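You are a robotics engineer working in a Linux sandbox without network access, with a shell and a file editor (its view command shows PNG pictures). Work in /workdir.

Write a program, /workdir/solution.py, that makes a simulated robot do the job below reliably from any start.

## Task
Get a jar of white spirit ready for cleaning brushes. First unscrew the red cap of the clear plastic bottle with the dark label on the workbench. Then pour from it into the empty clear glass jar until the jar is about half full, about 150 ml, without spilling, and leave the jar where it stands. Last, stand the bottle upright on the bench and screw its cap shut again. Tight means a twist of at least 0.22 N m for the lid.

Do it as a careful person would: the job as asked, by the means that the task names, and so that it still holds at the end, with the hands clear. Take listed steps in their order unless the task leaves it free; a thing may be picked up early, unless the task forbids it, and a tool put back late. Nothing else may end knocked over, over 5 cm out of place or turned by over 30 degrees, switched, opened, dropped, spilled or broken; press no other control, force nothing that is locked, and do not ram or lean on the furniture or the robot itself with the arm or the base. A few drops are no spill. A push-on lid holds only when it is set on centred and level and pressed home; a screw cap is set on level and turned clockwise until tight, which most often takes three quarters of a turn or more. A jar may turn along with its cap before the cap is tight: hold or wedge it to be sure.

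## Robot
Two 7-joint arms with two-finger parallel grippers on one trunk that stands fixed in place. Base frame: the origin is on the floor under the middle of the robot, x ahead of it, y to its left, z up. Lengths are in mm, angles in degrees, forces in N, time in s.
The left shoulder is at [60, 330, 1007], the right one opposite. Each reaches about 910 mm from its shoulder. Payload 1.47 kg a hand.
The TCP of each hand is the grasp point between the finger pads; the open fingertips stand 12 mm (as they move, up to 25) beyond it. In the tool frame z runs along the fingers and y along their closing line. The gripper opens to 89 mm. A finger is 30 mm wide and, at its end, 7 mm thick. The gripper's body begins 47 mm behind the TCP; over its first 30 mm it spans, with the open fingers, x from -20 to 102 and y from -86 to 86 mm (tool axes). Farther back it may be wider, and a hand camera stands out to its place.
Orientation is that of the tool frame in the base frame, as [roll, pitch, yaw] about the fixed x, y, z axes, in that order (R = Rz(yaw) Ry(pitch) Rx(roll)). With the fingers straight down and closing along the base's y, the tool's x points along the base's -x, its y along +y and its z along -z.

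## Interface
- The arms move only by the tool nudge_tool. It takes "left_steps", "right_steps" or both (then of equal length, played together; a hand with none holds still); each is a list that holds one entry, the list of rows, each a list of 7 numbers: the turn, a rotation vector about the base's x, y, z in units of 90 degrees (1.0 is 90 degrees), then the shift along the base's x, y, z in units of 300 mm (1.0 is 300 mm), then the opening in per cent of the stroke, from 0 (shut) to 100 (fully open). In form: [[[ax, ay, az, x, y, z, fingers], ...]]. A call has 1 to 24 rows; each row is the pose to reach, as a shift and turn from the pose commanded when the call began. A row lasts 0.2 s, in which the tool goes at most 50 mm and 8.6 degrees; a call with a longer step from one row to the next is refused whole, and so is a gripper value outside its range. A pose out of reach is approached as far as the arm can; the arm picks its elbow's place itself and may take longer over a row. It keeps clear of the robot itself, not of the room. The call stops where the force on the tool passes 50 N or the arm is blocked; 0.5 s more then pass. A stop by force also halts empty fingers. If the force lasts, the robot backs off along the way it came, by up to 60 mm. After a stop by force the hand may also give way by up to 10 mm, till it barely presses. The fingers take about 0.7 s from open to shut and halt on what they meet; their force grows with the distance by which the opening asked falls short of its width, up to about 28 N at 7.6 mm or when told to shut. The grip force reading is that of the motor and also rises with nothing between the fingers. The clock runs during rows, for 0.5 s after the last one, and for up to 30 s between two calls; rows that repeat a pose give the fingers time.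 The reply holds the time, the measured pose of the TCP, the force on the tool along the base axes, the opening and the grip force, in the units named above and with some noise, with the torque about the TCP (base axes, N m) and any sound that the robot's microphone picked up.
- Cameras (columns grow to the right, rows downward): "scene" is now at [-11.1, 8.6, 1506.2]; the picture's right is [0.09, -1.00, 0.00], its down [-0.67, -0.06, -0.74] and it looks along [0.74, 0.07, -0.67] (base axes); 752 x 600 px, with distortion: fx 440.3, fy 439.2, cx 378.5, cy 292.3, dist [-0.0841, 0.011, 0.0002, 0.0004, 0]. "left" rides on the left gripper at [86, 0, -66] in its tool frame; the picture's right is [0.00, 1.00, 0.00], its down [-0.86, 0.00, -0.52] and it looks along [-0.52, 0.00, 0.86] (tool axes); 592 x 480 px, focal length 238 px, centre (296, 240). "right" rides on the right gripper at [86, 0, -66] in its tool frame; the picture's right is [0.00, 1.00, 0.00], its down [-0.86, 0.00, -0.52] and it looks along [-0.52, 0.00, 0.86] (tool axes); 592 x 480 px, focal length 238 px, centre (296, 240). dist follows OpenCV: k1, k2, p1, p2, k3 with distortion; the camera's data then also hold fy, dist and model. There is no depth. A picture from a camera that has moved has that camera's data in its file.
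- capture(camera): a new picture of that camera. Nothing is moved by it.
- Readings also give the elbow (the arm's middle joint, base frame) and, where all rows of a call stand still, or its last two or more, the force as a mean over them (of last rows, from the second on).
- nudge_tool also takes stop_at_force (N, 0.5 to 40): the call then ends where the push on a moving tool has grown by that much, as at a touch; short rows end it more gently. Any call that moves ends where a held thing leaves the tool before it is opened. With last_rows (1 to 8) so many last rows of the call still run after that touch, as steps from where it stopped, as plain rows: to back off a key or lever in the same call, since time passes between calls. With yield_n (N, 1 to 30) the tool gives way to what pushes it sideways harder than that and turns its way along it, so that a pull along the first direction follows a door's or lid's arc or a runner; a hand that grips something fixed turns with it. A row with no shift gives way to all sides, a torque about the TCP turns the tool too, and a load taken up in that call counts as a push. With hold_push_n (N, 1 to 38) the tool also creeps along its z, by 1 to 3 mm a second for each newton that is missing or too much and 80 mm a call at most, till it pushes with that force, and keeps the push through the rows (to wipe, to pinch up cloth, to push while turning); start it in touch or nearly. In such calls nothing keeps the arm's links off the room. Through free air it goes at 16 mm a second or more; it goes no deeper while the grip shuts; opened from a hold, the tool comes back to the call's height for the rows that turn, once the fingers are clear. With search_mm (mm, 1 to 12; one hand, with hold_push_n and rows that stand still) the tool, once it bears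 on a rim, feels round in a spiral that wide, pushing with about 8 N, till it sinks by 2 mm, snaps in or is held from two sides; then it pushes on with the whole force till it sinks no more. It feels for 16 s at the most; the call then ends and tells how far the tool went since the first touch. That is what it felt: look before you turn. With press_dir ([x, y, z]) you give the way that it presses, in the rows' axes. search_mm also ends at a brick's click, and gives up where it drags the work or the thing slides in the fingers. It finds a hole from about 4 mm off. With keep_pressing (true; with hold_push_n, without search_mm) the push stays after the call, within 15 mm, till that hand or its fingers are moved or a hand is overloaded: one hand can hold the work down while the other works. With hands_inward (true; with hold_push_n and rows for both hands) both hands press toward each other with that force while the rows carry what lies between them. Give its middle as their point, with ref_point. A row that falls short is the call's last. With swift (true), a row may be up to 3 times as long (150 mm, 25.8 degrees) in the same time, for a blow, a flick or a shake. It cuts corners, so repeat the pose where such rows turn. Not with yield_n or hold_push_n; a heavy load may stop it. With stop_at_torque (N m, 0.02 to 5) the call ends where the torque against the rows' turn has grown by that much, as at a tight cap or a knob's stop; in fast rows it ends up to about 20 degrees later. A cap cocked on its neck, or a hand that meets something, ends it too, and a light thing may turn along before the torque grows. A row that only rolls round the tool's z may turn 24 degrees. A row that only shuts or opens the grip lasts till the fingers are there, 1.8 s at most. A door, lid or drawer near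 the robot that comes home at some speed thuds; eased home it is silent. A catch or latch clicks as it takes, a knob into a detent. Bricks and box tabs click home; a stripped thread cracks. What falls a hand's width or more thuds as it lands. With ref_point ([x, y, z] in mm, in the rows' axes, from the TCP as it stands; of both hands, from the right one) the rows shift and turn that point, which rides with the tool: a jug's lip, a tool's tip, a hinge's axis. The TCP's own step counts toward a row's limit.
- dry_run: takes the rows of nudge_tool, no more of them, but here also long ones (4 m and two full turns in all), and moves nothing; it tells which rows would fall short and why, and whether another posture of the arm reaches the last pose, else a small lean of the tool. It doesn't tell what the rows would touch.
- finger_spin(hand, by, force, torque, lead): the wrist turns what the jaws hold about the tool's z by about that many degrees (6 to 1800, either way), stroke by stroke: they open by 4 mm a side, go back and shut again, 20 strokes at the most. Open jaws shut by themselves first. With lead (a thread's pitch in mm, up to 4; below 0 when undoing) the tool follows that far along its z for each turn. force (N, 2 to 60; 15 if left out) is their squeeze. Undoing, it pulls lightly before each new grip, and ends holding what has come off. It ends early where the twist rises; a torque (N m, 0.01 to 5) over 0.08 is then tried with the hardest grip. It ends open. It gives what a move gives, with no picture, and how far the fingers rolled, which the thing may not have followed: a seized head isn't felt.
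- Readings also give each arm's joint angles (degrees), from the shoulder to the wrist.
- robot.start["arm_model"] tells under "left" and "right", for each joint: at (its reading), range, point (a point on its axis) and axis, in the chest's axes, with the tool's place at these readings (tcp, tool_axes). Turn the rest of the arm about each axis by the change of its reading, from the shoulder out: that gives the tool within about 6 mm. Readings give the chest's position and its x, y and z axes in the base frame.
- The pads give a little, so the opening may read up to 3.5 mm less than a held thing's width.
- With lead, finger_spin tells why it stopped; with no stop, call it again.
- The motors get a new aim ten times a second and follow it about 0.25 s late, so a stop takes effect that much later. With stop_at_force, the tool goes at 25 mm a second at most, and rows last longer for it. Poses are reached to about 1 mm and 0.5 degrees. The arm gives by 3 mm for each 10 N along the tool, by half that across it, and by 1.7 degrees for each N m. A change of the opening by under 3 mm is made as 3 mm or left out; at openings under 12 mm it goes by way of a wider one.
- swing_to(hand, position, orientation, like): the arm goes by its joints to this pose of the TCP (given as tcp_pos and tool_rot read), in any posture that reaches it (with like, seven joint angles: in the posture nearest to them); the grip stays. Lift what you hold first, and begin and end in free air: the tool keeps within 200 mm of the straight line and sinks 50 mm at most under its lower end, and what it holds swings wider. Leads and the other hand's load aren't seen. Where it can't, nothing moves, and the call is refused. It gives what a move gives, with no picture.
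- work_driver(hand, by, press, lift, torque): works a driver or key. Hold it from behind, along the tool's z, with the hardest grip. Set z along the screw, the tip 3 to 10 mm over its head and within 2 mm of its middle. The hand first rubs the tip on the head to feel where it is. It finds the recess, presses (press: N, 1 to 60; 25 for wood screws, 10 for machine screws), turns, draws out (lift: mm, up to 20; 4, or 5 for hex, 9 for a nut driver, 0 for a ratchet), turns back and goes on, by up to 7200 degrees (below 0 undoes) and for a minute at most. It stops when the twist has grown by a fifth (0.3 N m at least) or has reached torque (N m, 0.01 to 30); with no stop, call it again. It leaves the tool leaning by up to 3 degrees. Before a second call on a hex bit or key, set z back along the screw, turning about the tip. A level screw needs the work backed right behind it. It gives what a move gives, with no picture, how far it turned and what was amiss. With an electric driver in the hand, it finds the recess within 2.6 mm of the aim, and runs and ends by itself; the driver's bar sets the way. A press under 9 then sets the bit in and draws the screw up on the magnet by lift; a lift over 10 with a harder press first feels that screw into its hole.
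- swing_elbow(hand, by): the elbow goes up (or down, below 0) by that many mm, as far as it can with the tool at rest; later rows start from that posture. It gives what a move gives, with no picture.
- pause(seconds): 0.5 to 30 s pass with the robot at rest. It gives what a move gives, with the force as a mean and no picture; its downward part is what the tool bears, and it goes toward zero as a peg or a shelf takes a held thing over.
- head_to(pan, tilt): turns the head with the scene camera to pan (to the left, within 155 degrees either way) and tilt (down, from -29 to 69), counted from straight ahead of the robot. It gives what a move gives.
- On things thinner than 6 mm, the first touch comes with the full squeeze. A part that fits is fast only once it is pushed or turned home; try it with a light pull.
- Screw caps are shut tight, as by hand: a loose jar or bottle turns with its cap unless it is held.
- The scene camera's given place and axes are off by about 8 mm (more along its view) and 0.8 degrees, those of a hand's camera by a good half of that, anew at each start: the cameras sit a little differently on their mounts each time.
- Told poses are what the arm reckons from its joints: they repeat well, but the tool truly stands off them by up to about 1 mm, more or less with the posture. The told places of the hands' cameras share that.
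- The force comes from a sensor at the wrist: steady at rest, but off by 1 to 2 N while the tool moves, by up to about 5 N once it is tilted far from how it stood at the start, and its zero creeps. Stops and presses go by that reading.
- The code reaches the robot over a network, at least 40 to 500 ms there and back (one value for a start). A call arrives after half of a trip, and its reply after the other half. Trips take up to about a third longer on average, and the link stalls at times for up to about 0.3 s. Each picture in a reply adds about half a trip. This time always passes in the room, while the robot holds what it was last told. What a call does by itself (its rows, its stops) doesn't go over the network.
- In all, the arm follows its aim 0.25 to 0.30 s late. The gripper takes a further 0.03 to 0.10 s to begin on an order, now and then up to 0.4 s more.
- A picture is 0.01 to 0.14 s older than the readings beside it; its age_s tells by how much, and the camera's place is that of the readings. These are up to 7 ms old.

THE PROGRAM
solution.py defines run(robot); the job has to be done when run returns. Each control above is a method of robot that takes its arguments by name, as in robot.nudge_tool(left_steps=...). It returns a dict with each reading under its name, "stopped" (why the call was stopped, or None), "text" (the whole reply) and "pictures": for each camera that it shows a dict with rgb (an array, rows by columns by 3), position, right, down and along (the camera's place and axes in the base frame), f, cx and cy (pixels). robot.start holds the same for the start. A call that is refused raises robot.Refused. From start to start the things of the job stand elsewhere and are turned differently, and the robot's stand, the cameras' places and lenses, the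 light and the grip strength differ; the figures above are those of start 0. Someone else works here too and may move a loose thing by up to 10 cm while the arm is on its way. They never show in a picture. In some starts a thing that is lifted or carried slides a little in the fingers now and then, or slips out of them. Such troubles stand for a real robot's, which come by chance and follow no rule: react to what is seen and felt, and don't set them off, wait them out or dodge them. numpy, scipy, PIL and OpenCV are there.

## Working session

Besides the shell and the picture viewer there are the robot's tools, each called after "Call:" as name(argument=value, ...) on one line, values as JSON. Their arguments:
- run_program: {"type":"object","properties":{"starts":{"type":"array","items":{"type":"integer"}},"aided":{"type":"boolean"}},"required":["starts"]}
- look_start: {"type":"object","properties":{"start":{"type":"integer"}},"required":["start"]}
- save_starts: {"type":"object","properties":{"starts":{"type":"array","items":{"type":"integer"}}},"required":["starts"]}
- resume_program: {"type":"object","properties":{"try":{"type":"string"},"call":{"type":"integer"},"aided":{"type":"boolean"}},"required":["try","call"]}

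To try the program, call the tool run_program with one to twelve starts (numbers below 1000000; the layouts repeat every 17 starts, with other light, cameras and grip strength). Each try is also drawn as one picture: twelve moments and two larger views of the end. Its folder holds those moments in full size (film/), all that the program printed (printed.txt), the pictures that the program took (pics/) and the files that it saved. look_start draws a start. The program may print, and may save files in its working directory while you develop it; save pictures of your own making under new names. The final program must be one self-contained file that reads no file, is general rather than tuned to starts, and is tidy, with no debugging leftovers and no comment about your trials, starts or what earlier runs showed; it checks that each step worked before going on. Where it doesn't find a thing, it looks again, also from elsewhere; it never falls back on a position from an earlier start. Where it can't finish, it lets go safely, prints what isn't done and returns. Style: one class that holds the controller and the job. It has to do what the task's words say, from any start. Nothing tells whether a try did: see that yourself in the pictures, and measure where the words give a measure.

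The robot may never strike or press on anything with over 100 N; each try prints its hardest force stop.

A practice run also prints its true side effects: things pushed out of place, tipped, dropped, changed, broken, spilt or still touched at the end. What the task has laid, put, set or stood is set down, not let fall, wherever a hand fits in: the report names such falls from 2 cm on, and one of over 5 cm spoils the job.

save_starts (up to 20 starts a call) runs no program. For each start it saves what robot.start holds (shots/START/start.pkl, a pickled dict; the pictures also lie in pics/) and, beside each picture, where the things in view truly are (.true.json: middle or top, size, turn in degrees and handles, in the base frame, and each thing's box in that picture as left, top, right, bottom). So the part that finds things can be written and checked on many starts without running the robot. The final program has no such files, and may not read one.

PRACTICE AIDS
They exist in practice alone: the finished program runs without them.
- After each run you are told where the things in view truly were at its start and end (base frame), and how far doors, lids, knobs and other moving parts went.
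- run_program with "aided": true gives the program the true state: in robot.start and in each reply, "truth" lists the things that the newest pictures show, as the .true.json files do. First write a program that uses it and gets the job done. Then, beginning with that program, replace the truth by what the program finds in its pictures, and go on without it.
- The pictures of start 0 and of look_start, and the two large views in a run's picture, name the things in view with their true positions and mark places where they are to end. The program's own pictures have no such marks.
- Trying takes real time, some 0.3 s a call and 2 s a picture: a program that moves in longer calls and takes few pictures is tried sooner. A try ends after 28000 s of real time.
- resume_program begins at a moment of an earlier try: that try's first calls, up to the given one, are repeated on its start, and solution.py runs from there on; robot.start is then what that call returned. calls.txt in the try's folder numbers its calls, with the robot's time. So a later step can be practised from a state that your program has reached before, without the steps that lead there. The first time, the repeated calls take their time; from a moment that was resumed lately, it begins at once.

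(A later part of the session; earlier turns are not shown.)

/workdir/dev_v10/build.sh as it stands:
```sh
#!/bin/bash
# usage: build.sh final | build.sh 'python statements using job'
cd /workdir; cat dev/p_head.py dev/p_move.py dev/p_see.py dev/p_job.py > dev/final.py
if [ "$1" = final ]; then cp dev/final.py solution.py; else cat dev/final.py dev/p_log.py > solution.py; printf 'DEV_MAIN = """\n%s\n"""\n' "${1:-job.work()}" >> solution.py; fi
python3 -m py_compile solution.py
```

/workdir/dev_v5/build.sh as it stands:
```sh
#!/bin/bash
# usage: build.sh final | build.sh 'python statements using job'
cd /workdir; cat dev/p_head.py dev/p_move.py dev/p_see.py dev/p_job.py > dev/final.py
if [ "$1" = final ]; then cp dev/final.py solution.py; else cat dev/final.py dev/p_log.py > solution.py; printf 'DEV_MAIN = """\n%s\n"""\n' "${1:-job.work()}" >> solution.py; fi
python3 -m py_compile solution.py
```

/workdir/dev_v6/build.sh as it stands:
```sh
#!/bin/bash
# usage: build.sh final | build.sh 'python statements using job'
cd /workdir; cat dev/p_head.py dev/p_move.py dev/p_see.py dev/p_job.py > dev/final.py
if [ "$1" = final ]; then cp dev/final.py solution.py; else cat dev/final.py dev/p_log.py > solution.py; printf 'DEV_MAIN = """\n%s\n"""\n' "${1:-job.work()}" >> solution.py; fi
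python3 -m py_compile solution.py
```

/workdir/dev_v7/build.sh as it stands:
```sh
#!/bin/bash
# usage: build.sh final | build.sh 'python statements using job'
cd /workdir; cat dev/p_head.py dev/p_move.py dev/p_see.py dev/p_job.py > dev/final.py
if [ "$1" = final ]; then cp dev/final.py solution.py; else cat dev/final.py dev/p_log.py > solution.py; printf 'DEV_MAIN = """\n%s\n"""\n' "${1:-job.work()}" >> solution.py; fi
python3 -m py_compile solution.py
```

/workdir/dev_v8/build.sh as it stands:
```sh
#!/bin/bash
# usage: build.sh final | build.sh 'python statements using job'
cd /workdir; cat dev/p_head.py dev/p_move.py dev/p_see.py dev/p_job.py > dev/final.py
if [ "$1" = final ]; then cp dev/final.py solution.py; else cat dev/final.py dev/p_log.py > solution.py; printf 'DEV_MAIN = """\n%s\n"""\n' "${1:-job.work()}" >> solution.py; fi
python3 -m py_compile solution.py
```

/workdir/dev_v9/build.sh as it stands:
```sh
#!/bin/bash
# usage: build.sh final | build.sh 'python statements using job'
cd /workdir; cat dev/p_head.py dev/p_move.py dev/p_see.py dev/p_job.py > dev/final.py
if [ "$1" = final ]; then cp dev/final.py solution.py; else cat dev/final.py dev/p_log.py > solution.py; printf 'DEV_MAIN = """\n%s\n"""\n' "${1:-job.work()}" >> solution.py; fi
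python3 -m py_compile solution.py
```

```bash
cd /workdir && sed -i 's/ time.sleep=lambda s:(m.flow(s),setattr(m,.t.,m.t+s));//' dev/mock.py && python3 dev/mock.py | tail -40 | cut -c1-200; cat dev/mock.py | cut -c1-260
```

```text
The job is done. The jar holds about 145 ml.
0 [ 841. -271.] J [646.   0.] W [ 650. -230.  780.] via [ 650. -230.  780.] az -38 jar 145 tight low 34 near 155 t 280 98 45
The job is done. The jar holds about 145 ml.
1 [780.  -5.] J [725. 244.] W [ 620. -120.  780.] via [ 620. -120.  780.] az -39 jar 145 tight low 34 near 180 t 281 98 45
The job is done. The jar holds about 145 ml.
2 [ 701. -103.] J [664. 284.] W [ 620. -120.  780.] via [ 620. -120.  780.] az -39 jar 145 tight low 34 near 314 t 280 98 45
The job is done. The jar holds about 145 ml.
3 [ 675. -343.] J [715. 193.] W [ 610. -270.  780.] via [ 610. -270.  780.] az -47 jar 145 tight low 34 near 400 t 282 98 45
The job is done. The jar holds about 145 ml.
4 [817.  28.] J [658.  14.] W [ 650. -230.  780.] via [ 650. -230.  780.] az -44 jar 145 tight low 34 near 51 t 281 98 45
The job is done. The jar holds about 145 ml.
5 [639.  54.] J [547. 304.] W [ 620. -120.  780.] via [ 620. -120.  780.] az -39 jar 145 tight low 34 near 191 t 282 98 45
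The job is done. The jar holds about 145 ml.
6 [812.   2.] J [671. 130.] W [ 630. -150.  780.] via [ 630. -150.  780.] az -40 jar 145 tight low 34 near 114 t 281 98 45
The job is done. The jar holds about 145 ml.
7 [731.  24.] J [778. 324.] W [ 620. -120.  780.] via [ 620. -120.  780.] az -39 jar 145 tight low 34 near 229 t 282 98 45
The job is done. The jar holds about 145 ml.
8 [ 593. -193.] J [765. 191.] W [ 593. -193.  780.] via None az -44 jar 145 tight low 34 near 346 t 258 87 42
The job is done. The jar holds about 145 ml.
9 [ 643. -203.] J [596.  41.] W [ 643. -203.  780.] via None az -30 jar 145 tight low 34 near 173 t 256 87 42
The job is done. The jar holds about 145 ml.
10 [755. -96.] J [624. 236.] W [ 650. -220.  780.] via [ 650. -220.  780.] az -43 jar 145 tight low 34 near 282 t 283 98 45
The job is done. The jar holds about 145 ml.
11 [ 614. -298.] J [709.  26.] W [ 614. -298.  780.] via None az -49 jar 145 tight low 34 near 263 t 258 87 42
The job is done. The jar holds about 145 ml.
12 [ 587. -164.] J [641. 259.] W [ 587. -164.  780.] via None az -43 jar 145 tight low 34 near 351 t 258 87 42
The job is done. The jar holds about 145 ml.
13 [ 689. -144.] J [746. 174.] W [ 630. -150.  780.] via [ 630. -150.  780.] az -40 jar 145 tight low 34 near 248 t 279 98 45
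The job is done. The jar holds about 145 ml.
14 [ 596. -332.] J [726. 216.] W [ 570. -300.  780.] via [ 570. -300.  780.] az -51 jar 145 tight low 34 near 464 t 283 98 45
The job is done. The jar holds about 145 ml.
15 [ 680. -238.] J [552. -50.] W [ 570. -290.  780.] via [ 570. -290.  780.] az -39 jar 145 tight low 34 near 150 t 279 98 45
The job is done. The jar holds about 145 ml.
16 [ 655. -219.] J [621. -13.] W [ 655. -219.  780.] via None az -31 jar 145 tight low 34 near 134 t 256 87 42
[85.4, 86.4, 87.3, 88.3, 89.3, 89.5, 89.5, 89.8, 90.2, 90.3, 90.4, 90.5, 90.6, 90.7, 0.0]
import sys,pickle; sys.path.insert(0,'dev')
exec(open('dev/final.py').read())
from jarview import truth
warnings.simplefilter('ignore'); np.set_printoptions(precision=0,suppress=True,linewidth=200)
class Mock:
    class Refused(Exception): pass
    def __init__(m,i):
        m.start=pickle.load(open(f'shots/{i}/start.pkl','rb')); T=truth(i); m.B=T['white spirit bottle']*[1,1,0]+780*UP; m.J=T['brush jar']*[1,1,0]+780*UP; m.BR=np.eye(3)
        m.p={h:(np.array(m.start[h+'_tcp_pos']),Rotation.from_euler('xyz',m.start[h+'_tool_rot'],degrees=True).as_matrix()) for h in HANDS}
        m.w={h:88.8 for h in HANDS}; m.held={}; m.t=0; m.vol=400; m.jar=0; m.cap='on'; m.low=1e9; m.near=1e9; m.calls=0; m.pics=0; m.tilts=[]
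    def reply(m,stopped=None,dt=0,**k):
        m.t+=dt+.3; m.calls+=1; r=dict(time=m.t,stopped=stopped,text='',pictures={},**k)
        for h in HANDS:
            f=[0,0,-(0.4+m.vol*.00765) if h in m.held and m.B[2]>780.5 else 0]
            r.update({h+'_tcp_pos':m.p[h][0].tolist(),h+'_tool_rot':Rotation.from_matrix(m.p[h][1]).as_euler('xyz',degrees=True).tolist(),h+'_grip_width':m.w[h],h+'_finger_force':28*(m.w[h] in (34,75)),h+'_contact_force':f,h+'_mean force':f,h+'_joint angles':[
        return r
    def flow(m,dt):
        tilt=np.degrees(np.arccos(np.clip(m.BR[2,2],-1,1)))
        for _ in range(int(round(dt/.1))):
            q=1.3*max(tilt-WhiteSpiritJob.spilling_tilt(m.vol),0)**1.8*.1 if tilt>50 else 0; m.vol-=q; m.jar+=q
    def nudge_tool(m,stop_at_force=None,**k):
        h='left' if 'left_steps' in k else 'right'; rows=np.array(k[h+'_steps'][0]); assert 1<=len(rows)<=24; p0,R0=m.p[h]
        for r in rows:
            p,R=p0+r[3:6]*300,Rotation.from_rotvec(r[:3]*90,degrees=True).as_matrix()@R0
            assert np.linalg.norm(p-m.p[h][0])<=50 and np.linalg.norm(turn_between(m.p[h][1],R))<=(8.6 if R[:,2]@m.p[h][1][:,2]<.99999 else 24)
            m.p[h]=p,R
            if r[6]==0 and m.w[h] not in (34,75,0):
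                up=(p-m.B)[2]; m.w[h]=0 if span(p-m.B)>8 else 34 if up>200 else 75
                if m.w[h] and not m.held: m.held[h]=((m.B-p)@R,R.T@m.BR)
            if r[6]>0:
                m.w[h]=r[6]*.888; m.held.pop(h,None)
                if h=='right' and m.cap=='held': m.cap='loose'
            if h in m.held:
                m.B,m.BR=p+R@m.held[h][0],R@m.held[h][1]; low=m.B[2]-38*np.sqrt(max(0,1-m.BR[2,2]**2))
                if m.BR[2,2]<.99: m.low=min(m.low,low-780)
                elif low<890: m.near=min(m.near,span(m.B-m.J)-75)
                if stop_at_force and m.B[2]<780:
                    m.p[h]=p+UP*(780-m.B[2]),R; m.B[2]=780; return m.reply('stopped in row: force',1)
            if h=='right' and m.cap=='held' and stop_at_force and p[2]<780+245+8: return m.reply('stopped in row: force',1)
            m.flow(.2); m.t+=.2
        m.flow(.8); return m.reply(dt=.5)
    def dry_run(m,**k): return m.reply()
    def pause(m,seconds): m.flow(seconds+.8); return m.reply(dt=seconds+.5)
    def head_to(m,**k): return m.reply(dt=1)
    def swing_to(m,hand,position,orientation,like): m.p[hand]=np.array(position,float),Rotation.from_euler('xyz',orientation,degrees=True).as_matrix(); return m.reply(dt=5)
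    def finger_spin(m,hand,by,**k):
        if by<0: m.cap='held'; m.p[hand]=m.p[hand][0]+9*UP,m.p[hand][1]; return m.reply('it has come off its thread and is still held',40)
        m.cap='tight'; m.w[hand]=50; return m.reply('the twist at the wrist rose to the torque asked for',40,**{'fingers rolled':400})
class Job(WhiteSpiritJob):
    def look(s,c): s.robot.pics+=1; s.robot.flow(.5); s.robot.t+=.5; return s.view_of(c,s.robot.start['pictures'][c])
    def survey(s,views): s.bottle,s.jar,s.bench=s.robot.B.copy(),s.robot.J.copy(),780.; s.map_bench([s.view_of(c,p) for c,p in s.robot.start['pictures'].items()])
    def aim_scene_camera(s,*a): return True
    def shows_wall(s,*a): return True
    def track_jar(s,v,k): s.jar=s.robot.J.copy(); return s.jar
    def spot_red(s,v,o,g,sl,axes=None): return (g if o is CAP_OUTLINE or sl[0]==25 else s.robot.B.copy()),(dict(position=s.pose('left')[0]+s.pose('left')[1]@[86,0,-66]),None)
    def fit_outline(s,*a): return s.robot.B.copy(),0
    def spot_neck(s,v): return s.robot.B.copy()
    def seen_amount(s,v,f,e): s.robot.tilts.append(round(s.tilt,1)); return s.robot.jar if s.robot.jar>30 else None
    def way_round_jar(s,*a): s.corner=super().way_round_jar(*a); return s.corner
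if __name__=='__main__':
  for i in range(17):
    m=Mock(i); B0=m.B.copy(); j=Job(m); j.corner=None; j.work()
    print(i,B0[:2],'J',m.J[:2],'W',m.B,'via',j.corner,'az',round(j.azimuth),'jar',round(m.jar),m.cap,'low',round(m.low),'near',round(m.near),'t',round(m.t),m.calls,m.pics)
  print(np.array(m.tilts).tolist())
```

```bash
cd /workdir && dev/build.sh final && awk 'length>120' solution.py | wc -l && wc -l solution.py && tail -5 solution.py && grep -n "ROW_SECONDS\|truth" solution.py && python3 -m pyflakes solution.py 2>&1 | head
```

```text
0
1217 solution.py


def run(robot):
    warnings.filterwarnings("ignore", message="Gimbal lock")
    WhiteSpiritJob(robot).work()
17:ROW_SECONDS, ROWS_PER_CALL = 0.2, 24
152:        poses = [self.aims[hand]] * round(wait / ROW_SECONDS)
155:            count = 1 + int(max(np.linalg.norm(shift) / speed, np.linalg.norm(twist) / turning) / ROW_SECONDS)
1033:        tilts = np.linspace(self.tilt, tilt, 2 + int(abs(tilt - self.tilt) / (0.98 * ROW_SECONDS * turning)))[1:]
python3.13: No module named pyflakes
```

Call:
run_program(starts=[400,401,402,403,404,405,406,407,408,409,410,411])

```text
start 400: the program ran to its end; ended at 223 s after 129 calls; force stops 0; side effects: none; picture: runs/040_start400/film.png
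truly, at the start (base frame, mm): white spirit bottle middle [643.0, -203.0, 901.0], turned -43.0 degrees; brush jar middle [596.0, 41.0, 834.0], turned 51.0 degrees; lid middle [643.0, -203.0, 1015.0], turned -43.0 degrees
truly, at the end (base frame, mm): white spirit bottle middle [634.0, -196.0, 901.0], turned -45.0 degrees; brush jar middle [596.0, 41.0, 834.0], turned 51.0 degrees; lid middle [634.0, -196.0, 1016.0], turned 35.0 degrees
The job is done. The jar holds about 143 ml.

start 401: the program ran to its end; ended at 283 s after 156 calls; force stops 0; side effects: none; picture: runs/040_start401/film.png
truly, at the start (base frame, mm): white spirit bottle middle [755.0, -96.0, 901.0], turned 79.0 degrees; brush jar middle [624.0, 236.0, 834.0], turned -103.0 degrees
truly, at the end (base frame, mm): white spirit bottle middle [650.0, -229.0, 901.0], turned 69.0 degrees; brush jar middle [624.0, 236.0, 834.0], turned -103.0 degrees; lid middle [650.0, -229.0, 1016.0], turned 143.0 degrees
The job is done. The jar holds about 164 ml.

start 402: the program ran to its end; ended at 213 s after 134 calls; force stops 0; side effects: none; picture: runs/040_start402/film.png
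truly, at the start (base frame, mm): white spirit bottle middle [614.0, -298.0, 901.0], turned -13.0 degrees; brush jar middle [709.0, 26.0, 834.0], turned 87.0 degrees; lid middle [614.0, -298.0, 1015.0], turned -13.0 degrees
truly, at the end (base frame, mm): white spirit bottle middle [610.0, -298.0, 901.0], turned -13.0 degrees; brush jar middle [709.0, 26.0, 834.0], turned 87.0 degrees; lid middle [610.0, -298.0, 1016.0], turned 59.0 degrees
The job is done. The jar holds about 153 ml.

start 403: the program ran to its end; ended at 210 s after 143 calls; force stops 0; side effects: none; picture: runs/040_start403/film.png
truly, at the start (base frame, mm): white spirit bottle middle [587.0, -164.0, 901.0], turned -155.0 degrees; brush jar middle [641.0, 259.0, 834.0], turned -128.0 degrees; lid middle [587.0, -164.0, 1015.0], turned -155.0 degrees
truly, at the end (base frame, mm): white spirit bottle middle [586.0, -160.0, 901.0], turned -155.0 degrees; brush jar middle [641.0, 259.0, 834.0], turned -128.0 degrees; lid middle [586.0, -160.0, 1016.0], turned -79.0 degrees
The job is done. The jar holds about 158 ml.

start 404: the program ran to its end; ended at 253 s after 148 calls; force stops 0; side effects: none; picture: runs/040_start404/film.png
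truly, at the start (base frame, mm): white spirit bottle middle [689.0, -144.0, 901.0], turned 162.0 degrees; brush jar middle [746.0, 174.0, 834.0], turned 162.0 degrees; lid middle [689.0, -144.0, 1015.0], turned 162.0 degrees
truly, at the end (base frame, mm): white spirit bottle middle [620.0, -143.0, 901.0], turned 160.0 degrees; brush jar middle [746.0, 174.0, 834.0], turned 162.0 degrees; lid middle [620.0, -143.0, 1016.0], turned -123.0 degrees
The job is done. The jar holds about 159 ml.

start 405: the program ran to its end; ended at 248 s after 151 calls; force stops 0; side effects: none; picture: runs/040_start405/film.png
truly, at the start (base frame, mm): white spirit bottle middle [596.0, -332.0, 901.0], turned -94.0 degrees; brush jar middle [726.0, 216.0, 834.0], turned 141.0 degrees; lid middle [596.0, -332.0, 1015.0], turned -94.0 degrees
truly, at the end (base frame, mm): white spirit bottle middle [566.0, -305.0, 901.0], turned -94.0 degrees; brush jar middle [726.0, 216.0, 834.0], turned 141.0 degrees; lid middle [566.0, -305.0, 1016.0], turned -19.0 degrees
The job is done. The jar holds about 151 ml.

start 406: the program ran to its end; ended at 312 s after 166 calls; force stops 0; side effects: none; picture: runs/040_start406/film.png
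truly, at the start (base frame, mm): white spirit bottle middle [680.0, -238.0, 901.0], turned 158.0 degrees; brush jar middle [552.0, -50.0, 834.0], turned -59.0 degrees; lid middle [680.0, -238.0, 1015.0], turned 158.0 degrees
truly, at the end (base frame, mm): white spirit bottle middle [580.0, -294.0, 901.0], turned 156.0 degrees; brush jar middle [552.0, -50.0, 834.0], turned -59.0 degrees; lid middle [580.0, -294.0, 1016.0], turned -133.0 degrees
The job is done. The jar holds about 158 ml.

start 407: the program ran to its end; ended at 211 s after 140 calls; force stops 0; side effects: none; picture: runs/040_start407/film.png
truly, at the start (base frame, mm): white spirit bottle middle [655.0, -219.0, 901.0], turned -85.0 degrees; brush jar middle [621.0, -13.0, 834.0], turned 105.0 degrees; lid middle [655.0, -219.0, 1015.0], turned -85.0 degrees
truly, at the end (base frame, mm): white spirit bottle middle [654.0, -221.0, 901.0], turned -77.0 degrees; brush jar middle [621.0, -13.0, 834.0], turned 105.0 degrees; lid middle [654.0, -221.0, 1016.0], turned -18.0 degrees
The job is done. The jar holds about 155 ml.

start 408: the program ran to its end; ended at 278 s after 148 calls; force stops 0; side effects: none; picture: runs/040_start408/film.png
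truly, at the start (base frame, mm): white spirit bottle middle [841.0, -271.0, 901.0], turned -157.0 degrees; brush jar middle [646.0, 0.0, 834.0], turned -163.0 degrees
truly, at the end (base frame, mm): white spirit bottle middle [647.0, -231.0, 901.0], turned -151.0 degrees; brush jar middle [646.0, 0.0, 834.0], turned -163.0 degrees; lid middle [647.0, -231.0, 1016.0], turned -77.0 degrees
The job is done. The jar holds about 149 ml.

start 409: the program ran to its end; ended at 258 s after 168 calls; force stops 0; side effects: none; picture: runs/040_start409/film.png
truly, at the start (base frame, mm): white spirit bottle middle [780.0, -5.0, 901.0], turned 149.0 degrees; brush jar middle [725.0, 244.0, 834.0], turned -122.0 degrees
truly, at the end (base frame, mm): white spirit bottle middle [624.0, -120.0, 901.0], turned 152.0 degrees; brush jar middle [725.0, 244.0, 834.0], turned -122.0 degrees; lid middle [624.0, -120.0, 1016.0], turned -137.0 degrees
The job is done. The jar holds about 159 ml.

start 410: the program ran to its end; ended at 299 s after 153 calls; force stops 0; side effects: none; picture: runs/040_start410/film.png
truly, at the start (base frame, mm): white spirit bottle middle [701.0, -103.0, 901.0], turned 5.0 degrees; brush jar middle [664.0, 284.0, 834.0], turned -129.0 degrees; lid middle [701.0, -103.0, 1015.0], turned 5.0 degrees
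truly, at the end (base frame, mm): white spirit bottle middle [618.0, -111.0, 901.0], turned 6.0 degrees; brush jar middle [664.0, 284.0, 834.0], turned -129.0 degrees; lid middle [618.0, -111.0, 1016.0], turned 79.0 degrees
The job is done. The jar holds about 151 ml.

start 411: the program ran to its end; ended at 409 s after 191 calls; force stops 0; side effects: none; picture: runs/040_start411/film.png
truly, at the start (base frame, mm): white spirit bottle middle [675.0, -343.0, 901.0], turned -13.0 degrees; brush jar middle [715.0, 193.0, 834.0], turned -97.0 degrees; lid middle [675.0, -343.0, 1015.0], turned -13.0 degrees
truly, at the end (base frame, mm): white spirit bottle middle [608.0, -269.0, 901.0], turned -2.0 degrees; brush jar middle [715.0, 193.0, 834.0], turned -97.0 degrees; lid middle [608.0, -269.0, 1016.0], turned 100.0 degrees
The cap has slipped out of the fingers.
The job is done. The jar holds about 151 ml.
```

```bash
cd /workdir && cmp solution.py dev/final.py && echo same && python3 dev/t_end.py 040
```

```text
same
runs/040_start400 measured (own scene picture, last frame) [142, 142] said ['143']
runs/040_start401 measured (own scene picture, last frame) [160, 159] said ['164']
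runs/040_start402 measured (own scene picture, last frame) [153, 156] said ['153']
runs/040_start403 measured (own scene picture, last frame) [162, 162] said ['158']
runs/040_start404 measured (own scene picture, last frame) [156, 159] said ['159']
runs/040_start405 measured (own scene picture, last frame) [150, 150] said ['151']
runs/040_start406 measured (own scene picture, last frame) [154, 158] said ['158']
runs/040_start407 measured (own scene picture, last frame) [156, 150] said ['155']
runs/040_start408 measured (own scene picture, last frame) [151, 146] said ['149']
runs/040_start409 measured (own scene picture, last frame) [161, 164] said ['159']
runs/040_start410 measured (own scene picture, last frame) [151, 151] said ['151']
runs/040_start411 measured (own scene picture, last frame) [151, 149] said ['151']
```

View /workdir/runs/040_start411/film.png

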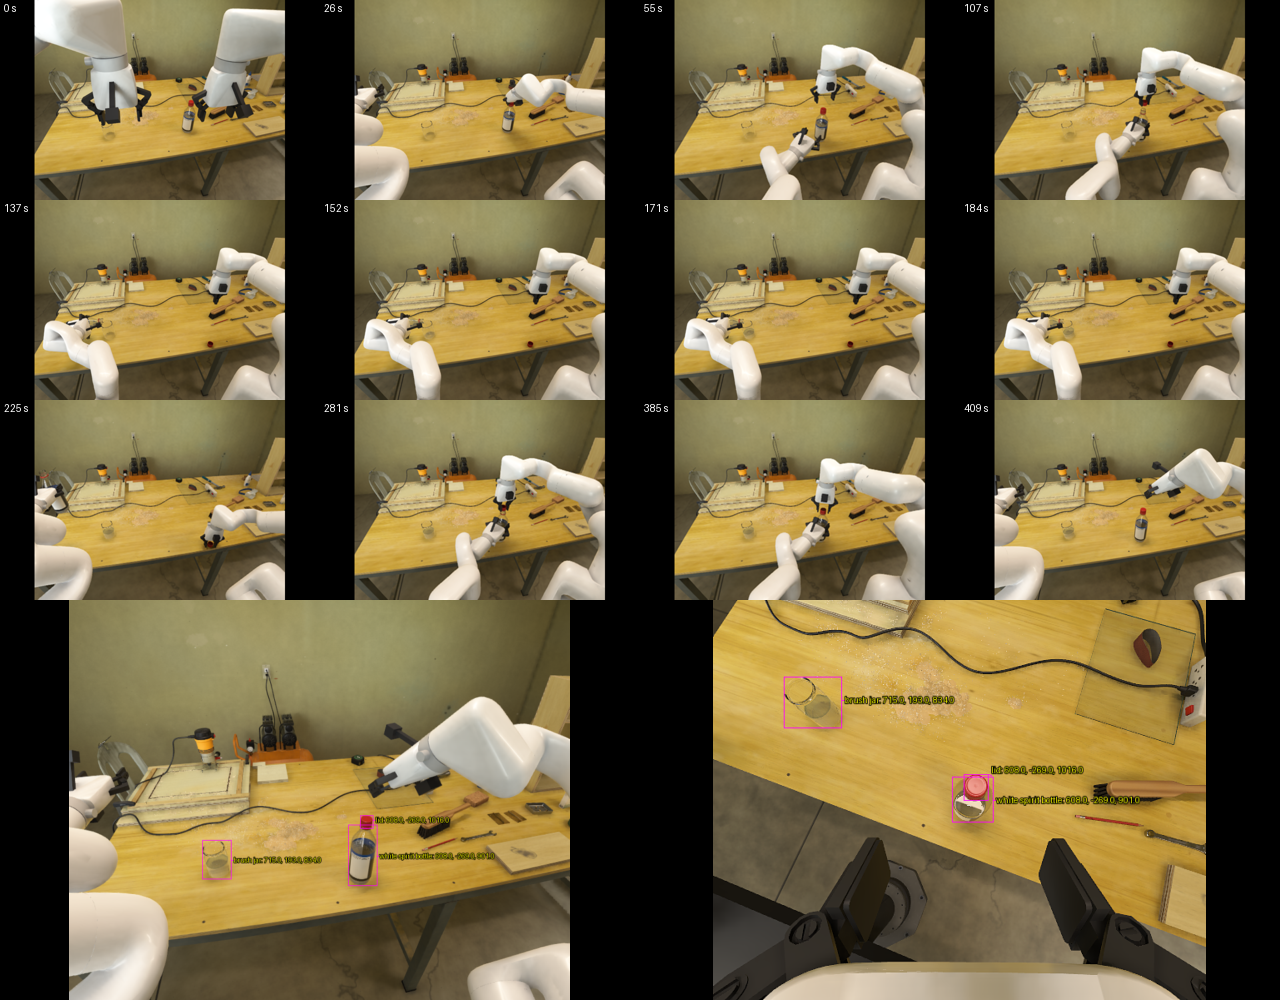

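View /tmp/a.png

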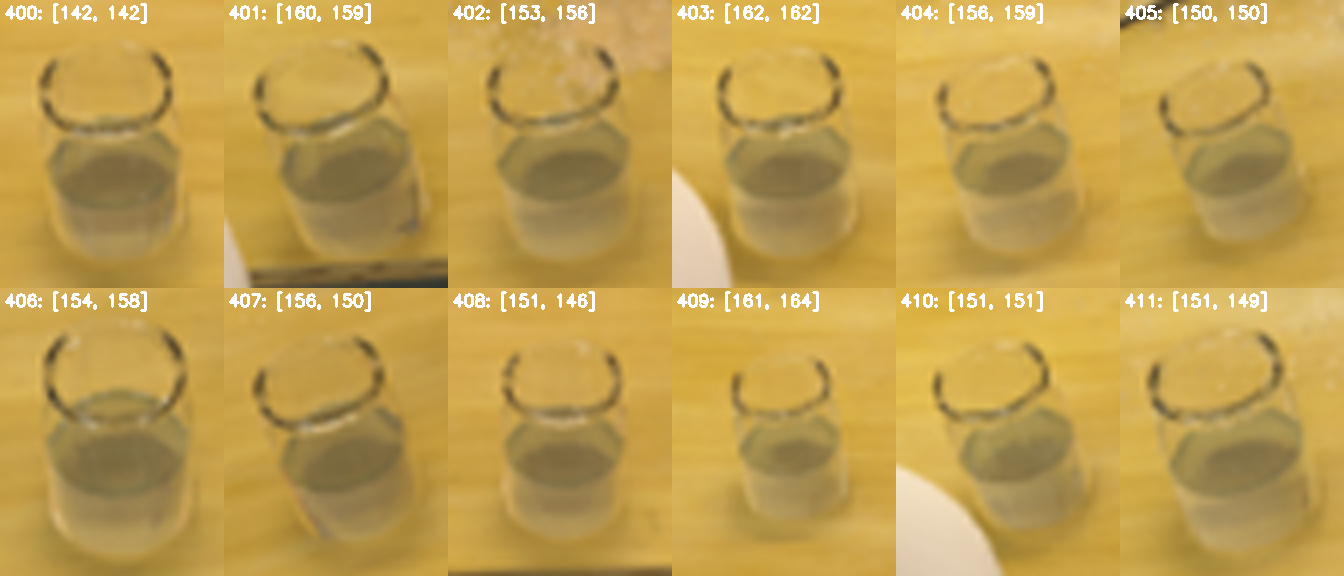

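```bash
cd /workdir && for r in runs/040_start4*; do echo "$r: $(tr '\n' '|' < $r/printed.txt | cut -c1-200) spins: $(grep -c finger_spin $r/calls.txt)"; done; ls runs/040_start411; cat runs/040_start411/calls.txt | tr '\n' ';' | cut -c1-5000; echo; ls runs/040_start411/pics/*.png | xargs -n1 basename | tr '\n' ' '
```

```text
runs/040_start400: The job is done. The jar holds about 143 ml.| spins: 2
runs/040_start401: The job is done. The jar holds about 164 ml.| spins: 2
runs/040_start402: The job is done. The jar holds about 153 ml.| spins: 2
runs/040_start403: The job is done. The jar holds about 158 ml.| spins: 2
runs/040_start404: The job is done. The jar holds about 159 ml.| spins: 2
runs/040_start405: The job is done. The jar holds about 151 ml.| spins: 2
runs/040_start406: The job is done. The jar holds about 158 ml.| spins: 2
runs/040_start407: The job is done. The jar holds about 155 ml.| spins: 2
runs/040_start408: The job is done. The jar holds about 149 ml.| spins: 2
runs/040_start409: The job is done. The jar holds about 159 ml.| spins: 2
runs/040_start410: The job is done. The jar holds about 151 ml.| spins: 2
runs/040_start411: The cap has slipped out of the fingers.|The job is done. The jar holds about 151 ml.| spins: 2
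calls.txt
film
film.png
pics
printed.txt
solution.py
1 3.0 s nudge_tool;2 4.1 s nudge_tool;3 10.0 s swing_to;4 14.5 s swing_to;5 14.8 s capture;6 15.4 s capture;7 18.9 s nudge_tool;8 19.3 s capture;9 21.1 s nudge_tool;10 21.5 s capture;11 23.3 s nudge_tool;12 25.3 s nudge_tool;13 25.6 s capture;14 27.3 s nudge_tool;15 29.3 s nudge_tool;16 32.1 s nudge_tool;17 34.0 s nudge_tool;18 35.6 s nudge_tool;19 37.5 s nudge_tool;20 38.6 s swing_to;21 41.2 s nudge_tool;22 41.6 s capture;23 42.2 s capture;24 45.5 s nudge_tool;25 46.0 s capture;26 49.1 s nudge_tool;27 49.5 s capture;28 50.2 s capture;29 55.0 s nudge_tool;30 55.4 s capture;31 57.0 s nudge_tool;32 57.4 s capture;33 59.5 s nudge_tool;34 60.9 s pause;35 62.6 s nudge_tool;36 64.2 s nudge_tool;37 64.6 s capture;38 66.4 s nudge_tool;39 67.9 s nudge_tool;40 99.4 s finger_spin;41 101.0 s nudge_tool;42 102.3 s nudge_tool;43 102.7 s capture;44 103.3 s capture;45 107.0 s nudge_tool;46 109.4 s nudge_tool;47 110.6 s nudge_tool;48 112.9 s nudge_tool;49 113.2 s capture;50 119.3 s nudge_tool;51 119.7 s capture;52 121.4 s pause;53 121.8 s capture;54 122.4 s dry_run;55 126.7 s nudge_tool;56 127.0 s capture;57 127.7 s capture;58 130.8 s nudge_tool;59 131.2 s capture;60 131.8 s capture;61 136.1 s nudge_tool;62 136.4 s capture;63 137.2 s capture;64 138.6 s nudge_tool;65 139.9 s pause;66 141.1 s nudge_tool;67 142.5 s pause;68 142.8 s capture;69 144.2 s nudge_tool;70 145.6 s pause;71 145.9 s capture;72 147.3 s nudge_tool;73 148.7 s pause;74 149.1 s capture;75 150.4 s nudge_tool;76 151.8 s pause;77 152.1 s capture;78 153.7 s nudge_tool;79 155.1 s pause;80 155.5 s capture;81 156.8 s nudge_tool;82 158.2 s pause;83 158.6 s capture;84 159.9 s nudge_tool;85 161.3 s pause;86 161.7 s capture;87 163.0 s nudge_tool;88 164.4 s pause;89 164.8 s capture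;90 166.1 s nudge_tool;91 167.5 s pause;92 167.9 s capture;93 169.3 s nudge_tool;94 170.7 s pause;95 171.0 s capture;96 172.5 s nudge_tool;97 173.9 s pause;98 174.3 s capture;99 175.7 s nudge_tool;100 177.0 s pause;101 177.4 s capture;102 178.8 s nudge_tool;103 180.2 s pause;104 180.5 s capture;105 181.9 s nudge_tool;106 183.3 s pause;107 183.7 s capture;108 185.0 s nudge_tool;109 186.4 s pause;110 186.8 s capture;111 188.2 s nudge_tool;112 189.6 s pause;113 189.9 s capture;114 191.8 s nudge_tool;115 193.7 s pause;116 198.0 s nudge_tool;117 199.4 s pause;118 199.8 s capture;119 202.2 s nudge_tool;120 203.9 s nudge_tool;121 205.2 s nudge_tool;122 208.2 s nudge_tool;123 211.9 s swing_to;124 212.3 s capture;125 212.9 s capture;126 216.3 s nudge_tool;127 216.7 s capture;128 221.4 s nudge_tool;129 221.8 s capture;130 225.4 s nudge_tool;131 226.9 s nudge_tool;132 230.7 s nudge_tool;133 232.2 s nudge_tool;134 232.6 s capture;135 237.5 s nudge_tool;136 237.9 s capture;137 240.5 s nudge_tool;138 244.7 s nudge_tool;139 246.2 s nudge_tool;140 247.5 s nudge_tool;141 249.0 s nudge_tool;142 249.4 s capture;143 251.0 s nudge_tool;144 251.4 s capture;145 253.5 s nudge_tool;146 255.2 s nudge_tool;147 255.6 s capture;148 258.2 s nudge_tool;149 258.6 s capture;150 260.2 s nudge_tool;151 262.6 s nudge_tool;152 262.9 s capture;153 280.7 s nudge_tool;154 281.1 s capture;155 298.4 s nudge_tool;156 298.8 s capture;157 300.6 s nudge_tool;158 303.2 s nudge_tool;159 304.7 s nudge_tool;160 310.7 s nudge_tool;161 312.4 s nudge_tool;162 315.4 s nudge_tool;163 317.1 s nudge_tool;164 322.8 s nudge_tool;165 325.9 s nudge_tool;166 328.3 s nudge_tool;167 328.7 s capture;168 330.3 s nudge_tool;169 333.5 s nudge_tool;170 333.9 s capture;171 344.1 s nudge_tool;172 344.5 s capture;173 346.3 s nudge_tool;174 350.4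 s nudge_tool;175 351.7 s nudge_tool;176 355.4 s nudge_tool;177 355.8 s capture;178 357.8 s nudge_tool;179 385.1 s finger_spin;180 386.4 s nudge_tool;181 387.9 s nudge_tool;182 389.9 s nudge_tool;183 390.2 s capture;184 391.8 s nudge_tool;185 393.1 s nudge_tool;186 395.9 s nudge_tool;187 399.6 s swing_to;188 401.1 s nudge_tool;189 402.6 s nudge_tool;190 407.8 s nudge_tool;191 409.0 s swing_to;

000_left.png 000_right.png 000_scene.png 006_right.png 007_scene.png 009_right.png 012_right.png 015_scene.png 026_right.png 027_scene.png 029_right.png 032_scene.png 033_right.png 036_left.png 038_right.png 044_right.png 052_left.png 053_right.png 060_left.png 063_left.png 065_left.png 069_scene.png 070_left.png 072_scene.png 073_left.png 075_left.png 076_scene.png 081_scene.png 084_scene.png 087_scene.png 090_scene.png 093_scene.png 096_scene.png 099_scene.png 102_scene.png 105_scene.png 108_scene.png 111_scene.png 114_scene.png 117_scene.png 120_scene.png 123_scene.png 126_scene.png 131_scene.png 138_right.png 139_scene.png 141_right.png 143_right.png 149_scene.png 151_left.png 158_left.png 160_left.png 163_left.png 165_right.png 169_right.png 172_right.png 175_right.png 187_right.png 191_right.png 193_right.png 199_right.png 206_right.png 
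```

Call:
run_program(starts=[412,413,414,415,416,429,430,431,432,433,446,449])

```text
start 412: the program ran to its end; ended at 231 s after 143 calls; force stops 0; side effects: none; picture: runs/041_start412/film.png
truly, at the start (base frame, mm): white spirit bottle middle [817.0, 28.0, 901.0], turned 48.0 degrees; brush jar middle [658.0, 14.0, 834.0], turned 51.0 degrees
truly, at the end (base frame, mm): white spirit bottle middle [643.0, -189.0, 901.0], turned 42.0 degrees; brush jar middle [658.0, 14.0, 834.0], turned 51.0 degrees; lid middle [643.0, -189.0, 1016.0], turned 109.0 degrees
The job is done. The jar holds about 152 ml.

start 413: the program ran to its end; ended at 258 s after 154 calls; force stops 0; side effects: none; picture: runs/041_start413/film.png
truly, at the start (base frame, mm): white spirit bottle middle [639.0, 54.0, 901.0], turned 22.0 degrees; brush jar middle [547.0, 304.0, 834.0], turned 7.0 degrees; lid middle [639.0, 54.0, 1015.0], turned 22.0 degrees
truly, at the end (base frame, mm): white spirit bottle middle [623.0, -122.0, 901.0], turned 6.0 degrees; brush jar middle [547.0, 304.0, 834.0], turned 7.0 degrees; lid middle [623.0, -122.0, 1016.0], turned 82.0 degrees
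The job is done. The jar holds about 157 ml.

start 414: the program ran to its end; ended at 237 s after 149 calls; force stops 0; side effects: none; picture: runs/041_start414/film.png
truly, at the start (base frame, mm): white spirit bottle middle [812.0, 2.0, 901.0], turned 80.0 degrees; brush jar middle [671.0, 130.0, 834.0], turned -131.0 degrees
truly, at the end (base frame, mm): white spirit bottle middle [636.0, -175.0, 901.0], turned 66.0 degrees; brush jar middle [671.0, 130.0, 834.0], turned -131.0 degrees; lid middle [636.0, -175.0, 1016.0], turned 141.0 degrees
The job is done. The jar holds about 157 ml.

start 415: the program ran to its end; ended at 270 s after 161 calls; force stops 0; side effects: none; picture: runs/041_start415/film.png
truly, at the start (base frame, mm): white spirit bottle middle [731.0, 24.0, 901.0], turned -36.0 degrees; brush jar middle [778.0, 324.0, 834.0], turned 140.0 degrees; lid middle [731.0, 24.0, 1015.0], turned -36.0 degrees
truly, at the end (base frame, mm): white spirit bottle middle [616.0, -112.0, 901.0], turned -43.0 degrees; brush jar middle [778.0, 324.0, 834.0], turned 140.0 degrees; lid middle [616.0, -112.0, 1016.0], turned 31.0 degrees
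The job is done. The jar holds about 155 ml.

start 416: the program ran to its end; ended at 211 s after 131 calls; force stops 0; side effects: none; picture: runs/041_start416/film.png
truly, at the start (base frame, mm): white spirit bottle middle [593.0, -193.0, 901.0], turned -172.0 degrees; brush jar middle [765.0, 191.0, 834.0], turned -58.0 degrees; lid middle [593.0, -193.0, 1015.0], turned -172.0 degrees
truly, at the end (base frame, mm): white spirit bottle middle [587.0, -181.0, 901.0], turned -179.0 degrees; brush jar middle [765.0, 191.0, 834.0], turned -58.0 degrees; lid middle [587.0, -181.0, 1016.0], turned -94.0 degrees
The job is done. The jar holds about 149 ml.

start 429: the program ran to its end; ended at 231 s after 143 calls; force stops 0; side effects: none; picture: runs/041_start429/film.png
truly, at the start (base frame, mm): white spirit bottle middle [817.0, 28.0, 901.0], turned 48.0 degrees; brush jar middle [658.0, 14.0, 834.0], turned 51.0 degrees
truly, at the end (base frame, mm): white spirit bottle middle [638.0, -171.0, 901.0], turned 38.0 degrees; brush jar middle [658.0, 14.0, 834.0], turned 51.0 degrees; lid middle [638.0, -171.0, 1016.0], turned 114.0 degrees
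The job is done. The jar holds about 148 ml.

start 430: the program ran to its end; ended at 303 s after 161 calls; force stops 0; side effects: none; picture: runs/041_start430/film.png
truly, at the start (base frame, mm): white spirit bottle middle [639.0, 54.0, 901.0], turned 22.0 degrees; brush jar middle [547.0, 304.0, 834.0], turned 7.0 degrees; lid middle [639.0, 54.0, 1015.0], turned 22.0 degrees
truly, at the end (base frame, mm): white spirit bottle middle [617.0, -118.0, 901.0], turned 7.0 degrees; brush jar middle [547.0, 304.0, 834.0], turned 7.0 degrees; lid middle [617.0, -118.0, 1016.0], turned 90.0 degrees
The job is done. The jar holds about 151 ml.

start 431: the program ran to its end; ended at 267 s after 146 calls; force stops 0; side effects: none; picture: runs/041_start431/film.png
truly, at the start (base frame, mm): white spirit bottle middle [812.0, 2.0, 901.0], turned 80.0 degrees; brush jar middle [671.0, 130.0, 834.0], turned -131.0 degrees
truly, at the end (base frame, mm): white spirit bottle middle [636.0, -219.0, 901.0], turned 61.0 degrees; brush jar middle [671.0, 130.0, 834.0], turned -131.0 degrees; lid middle [636.0, -219.0, 1016.0], turned 136.0 degrees
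The job is done. The jar holds about 151 ml.

start 432: the program ran to its end; ended at 285 s after 155 calls; force stops 0; side effects: none; picture: runs/041_start432/film.png
truly, at the start (base frame, mm): white spirit bottle middle [731.0, 24.0, 901.0], turned -36.0 degrees; brush jar middle [778.0, 324.0, 834.0], turned 139.0 degrees
truly, at the end (base frame, mm): white spirit bottle middle [614.0, -119.0, 901.0], turned -43.0 degrees; brush jar middle [778.0, 324.0, 834.0], turned 139.0 degrees; lid middle [614.0, -119.0, 1016.0], turned 31.0 degrees
The job is done. The jar holds about 155 ml.

start 433: the program ran to its end; ended at 244 s after 135 calls; force stops 0; side effects: none; picture: runs/041_start433/film.png
truly, at the start (base frame, mm): white spirit bottle middle [593.0, -193.0, 901.0], turned -172.0 degrees; brush jar middle [765.0, 191.0, 834.0], turned -58.0 degrees; lid middle [593.0, -193.0, 1015.0], turned -172.0 degrees
truly, at the end (base frame, mm): white spirit bottle middle [592.0, -191.0, 901.0], turned -175.0 degrees; brush jar middle [765.0, 191.0, 834.0], turned -58.0 degrees; lid middle [592.0, -191.0, 1016.0], turned -100.0 degrees
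The job is done. The jar holds about 155 ml.

start 446: the program ran to its end; ended at 271 s after 154 calls; force stops 0; side effects: none; picture: runs/041_start446/film.png
truly, at the start (base frame, mm): white spirit bottle middle [817.0, 28.0, 901.0], turned 48.0 degrees; brush jar middle [658.0, 14.0, 834.0], turned 51.0 degrees
truly, at the end (base frame, mm): white spirit bottle middle [634.0, -182.0, 901.0], turned 44.0 degrees; brush jar middle [658.0, 14.0, 834.0], turned 51.0 degrees; lid middle [634.0, -182.0, 1016.0], turned 113.0 degrees
Looking again, as the right hand's move ended early: out of reach.
The job is done. The jar holds about 151 ml.

start 449: the program ran to its end; ended at 279 s after 160 calls; force stops 0; side effects: none; picture: runs/041_start449/film.png
truly, at the start (base frame, mm): white spirit bottle middle [731.0, 24.0, 901.0], turned -36.0 degrees; brush jar middle [778.0, 324.0, 834.0], turned 140.0 degrees; lid middle [731.0, 24.0, 1015.0], turned -36.0 degrees
truly, at the end (base frame, mm): white spirit bottle middle [614.0, -120.0, 901.0], turned -44.0 degrees; brush jar middle [778.0, 324.0, 834.0], turned 140.0 degrees; lid middle [614.0, -120.0, 1016.0], turned 30.0 degrees
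The job is done. The jar holds about 153 ml.
```

```bash
cd /workdir && cmp solution.py dev/final.py && cmp solution.py runs/041_start446/solution.py && echo same && python3 dev/t_end.py 041; for r in runs/041_start4*; do echo "$r: $(tr '\n' '|' < $r/printed.txt | cut -c1-200) spins: $(grep -c finger_spin $r/calls.txt)"; done; head -40 runs/041_start446/calls.txt | tr '\n' ';'; echo; grep -nE "open\(|truth|pickle|import |^class |^def " solution.py; grep -n "#" solution.py | grep -iE "start|trial|run |debug|todo"
```

```text
same
runs/041_start412 measured (own scene picture, last frame) [154, 150] said ['152']
runs/041_start413 measured (own scene picture, last frame) [158, None] said ['157']
runs/041_start414 measured (own scene picture, last frame) [157, 152] said ['157']
runs/041_start415 measured (own scene picture, last frame) [152, 152] said ['155']
runs/041_start416 measured (own scene picture, last frame) [143, 146] said ['149']
runs/041_start429 measured (own scene picture, last frame) [149, 151] said ['148']
runs/041_start430 measured (own scene picture, last frame) [151, None] said ['151']
runs/041_start431 measured (own scene picture, last frame) [148, 148] said ['151']
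runs/041_start432 measured (own scene picture, last frame) [152, 152] said ['155']
runs/041_start433 measured (own scene picture, last frame) [154, 158] said ['155']
runs/041_start446 measured (own scene picture, last frame) [154, 152] said ['151']
runs/041_start449 measured (own scene picture, last frame) [152, 152] said ['153']
runs/041_start412: The job is done. The jar holds about 152 ml.| spins: 2
runs/041_start413: The job is done. The jar holds about 157 ml.| spins: 2
runs/041_start414: The job is done. The jar holds about 157 ml.| spins: 2
runs/041_start415: The job is done. The jar holds about 155 ml.| spins: 2
runs/041_start416: The job is done. The jar holds about 149 ml.| spins: 2
runs/041_start429: The job is done. The jar holds about 148 ml.| spins: 2
runs/041_start430: The job is done. The jar holds about 151 ml.| spins: 2
runs/041_start431: The job is done. The jar holds about 151 ml.| spins: 2
runs/041_start432: The job is done. The jar holds about 155 ml.| spins: 2
runs/041_start433: The job is done. The jar holds about 155 ml.| spins: 2
runs/041_start446: Looking again, as the right hand's move ended early: out of reach.|The job is done. The jar holds about 151 ml.| spins: 2
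runs/041_start449: The job is done. The jar holds about 153 ml.| spins: 2
1 2.3 s nudge_tool;2 3.9 s nudge_tool;3 9.4 s swing_to;4 14.6 s swing_to;5 15.0 s capture;6 15.4 s capture;7 19.7 s nudge_tool;8 20.0 s capture;9 21.4 s nudge_tool;10 21.8 s capture;11 24.1 s nudge_tool;12 25.9 s nudge_tool;13 26.2 s capture;14 27.6 s nudge_tool;15 31.2 s nudge_tool;16 33.8 s nudge_tool;17 35.5 s nudge_tool;18 37.5 s nudge_tool;19 38.7 s nudge_tool;20 41.2 s nudge_tool;21 42.4 s nudge_tool;22 45.1 s nudge_tool;23 50.0 s swing_to;24 51.3 s nudge_tool;25 52.7 s nudge_tool;26 53.8 s swing_to;27 54.1 s capture;28 54.5 s capture;29 57.7 s nudge_tool;30 58.0 s capture;31 58.5 s capture;32 61.3 s nudge_tool;33 61.6 s capture;34 64.5 s nudge_tool;35 64.8 s capture;36 65.3 s capture;37 69.8 s nudge_tool;38 70.0 s capture;39 71.5 s nudge_tool;40 71.8 s capture;
6:import warnings
7:from contextlib import suppress
9:import cv2
10:import numpy as np
11:from scipy.ndimage import map_coordinates
12:from scipy.optimize import least_squares
13:from scipy.spatial.transform import Rotation
56:def heading(azimuth):
61:def bearing(vector):
65:def span(vector):
70:def turn(axis, angle):
74:def turn_between(tool, goal):
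78:def facing(azimuth, pitch):
84:def circle(count):
88:def bottle_axis(neck):
94:def passing_distance(first, last, point):
101:class WhiteSpiritJob:
1215:def run(robot):
```

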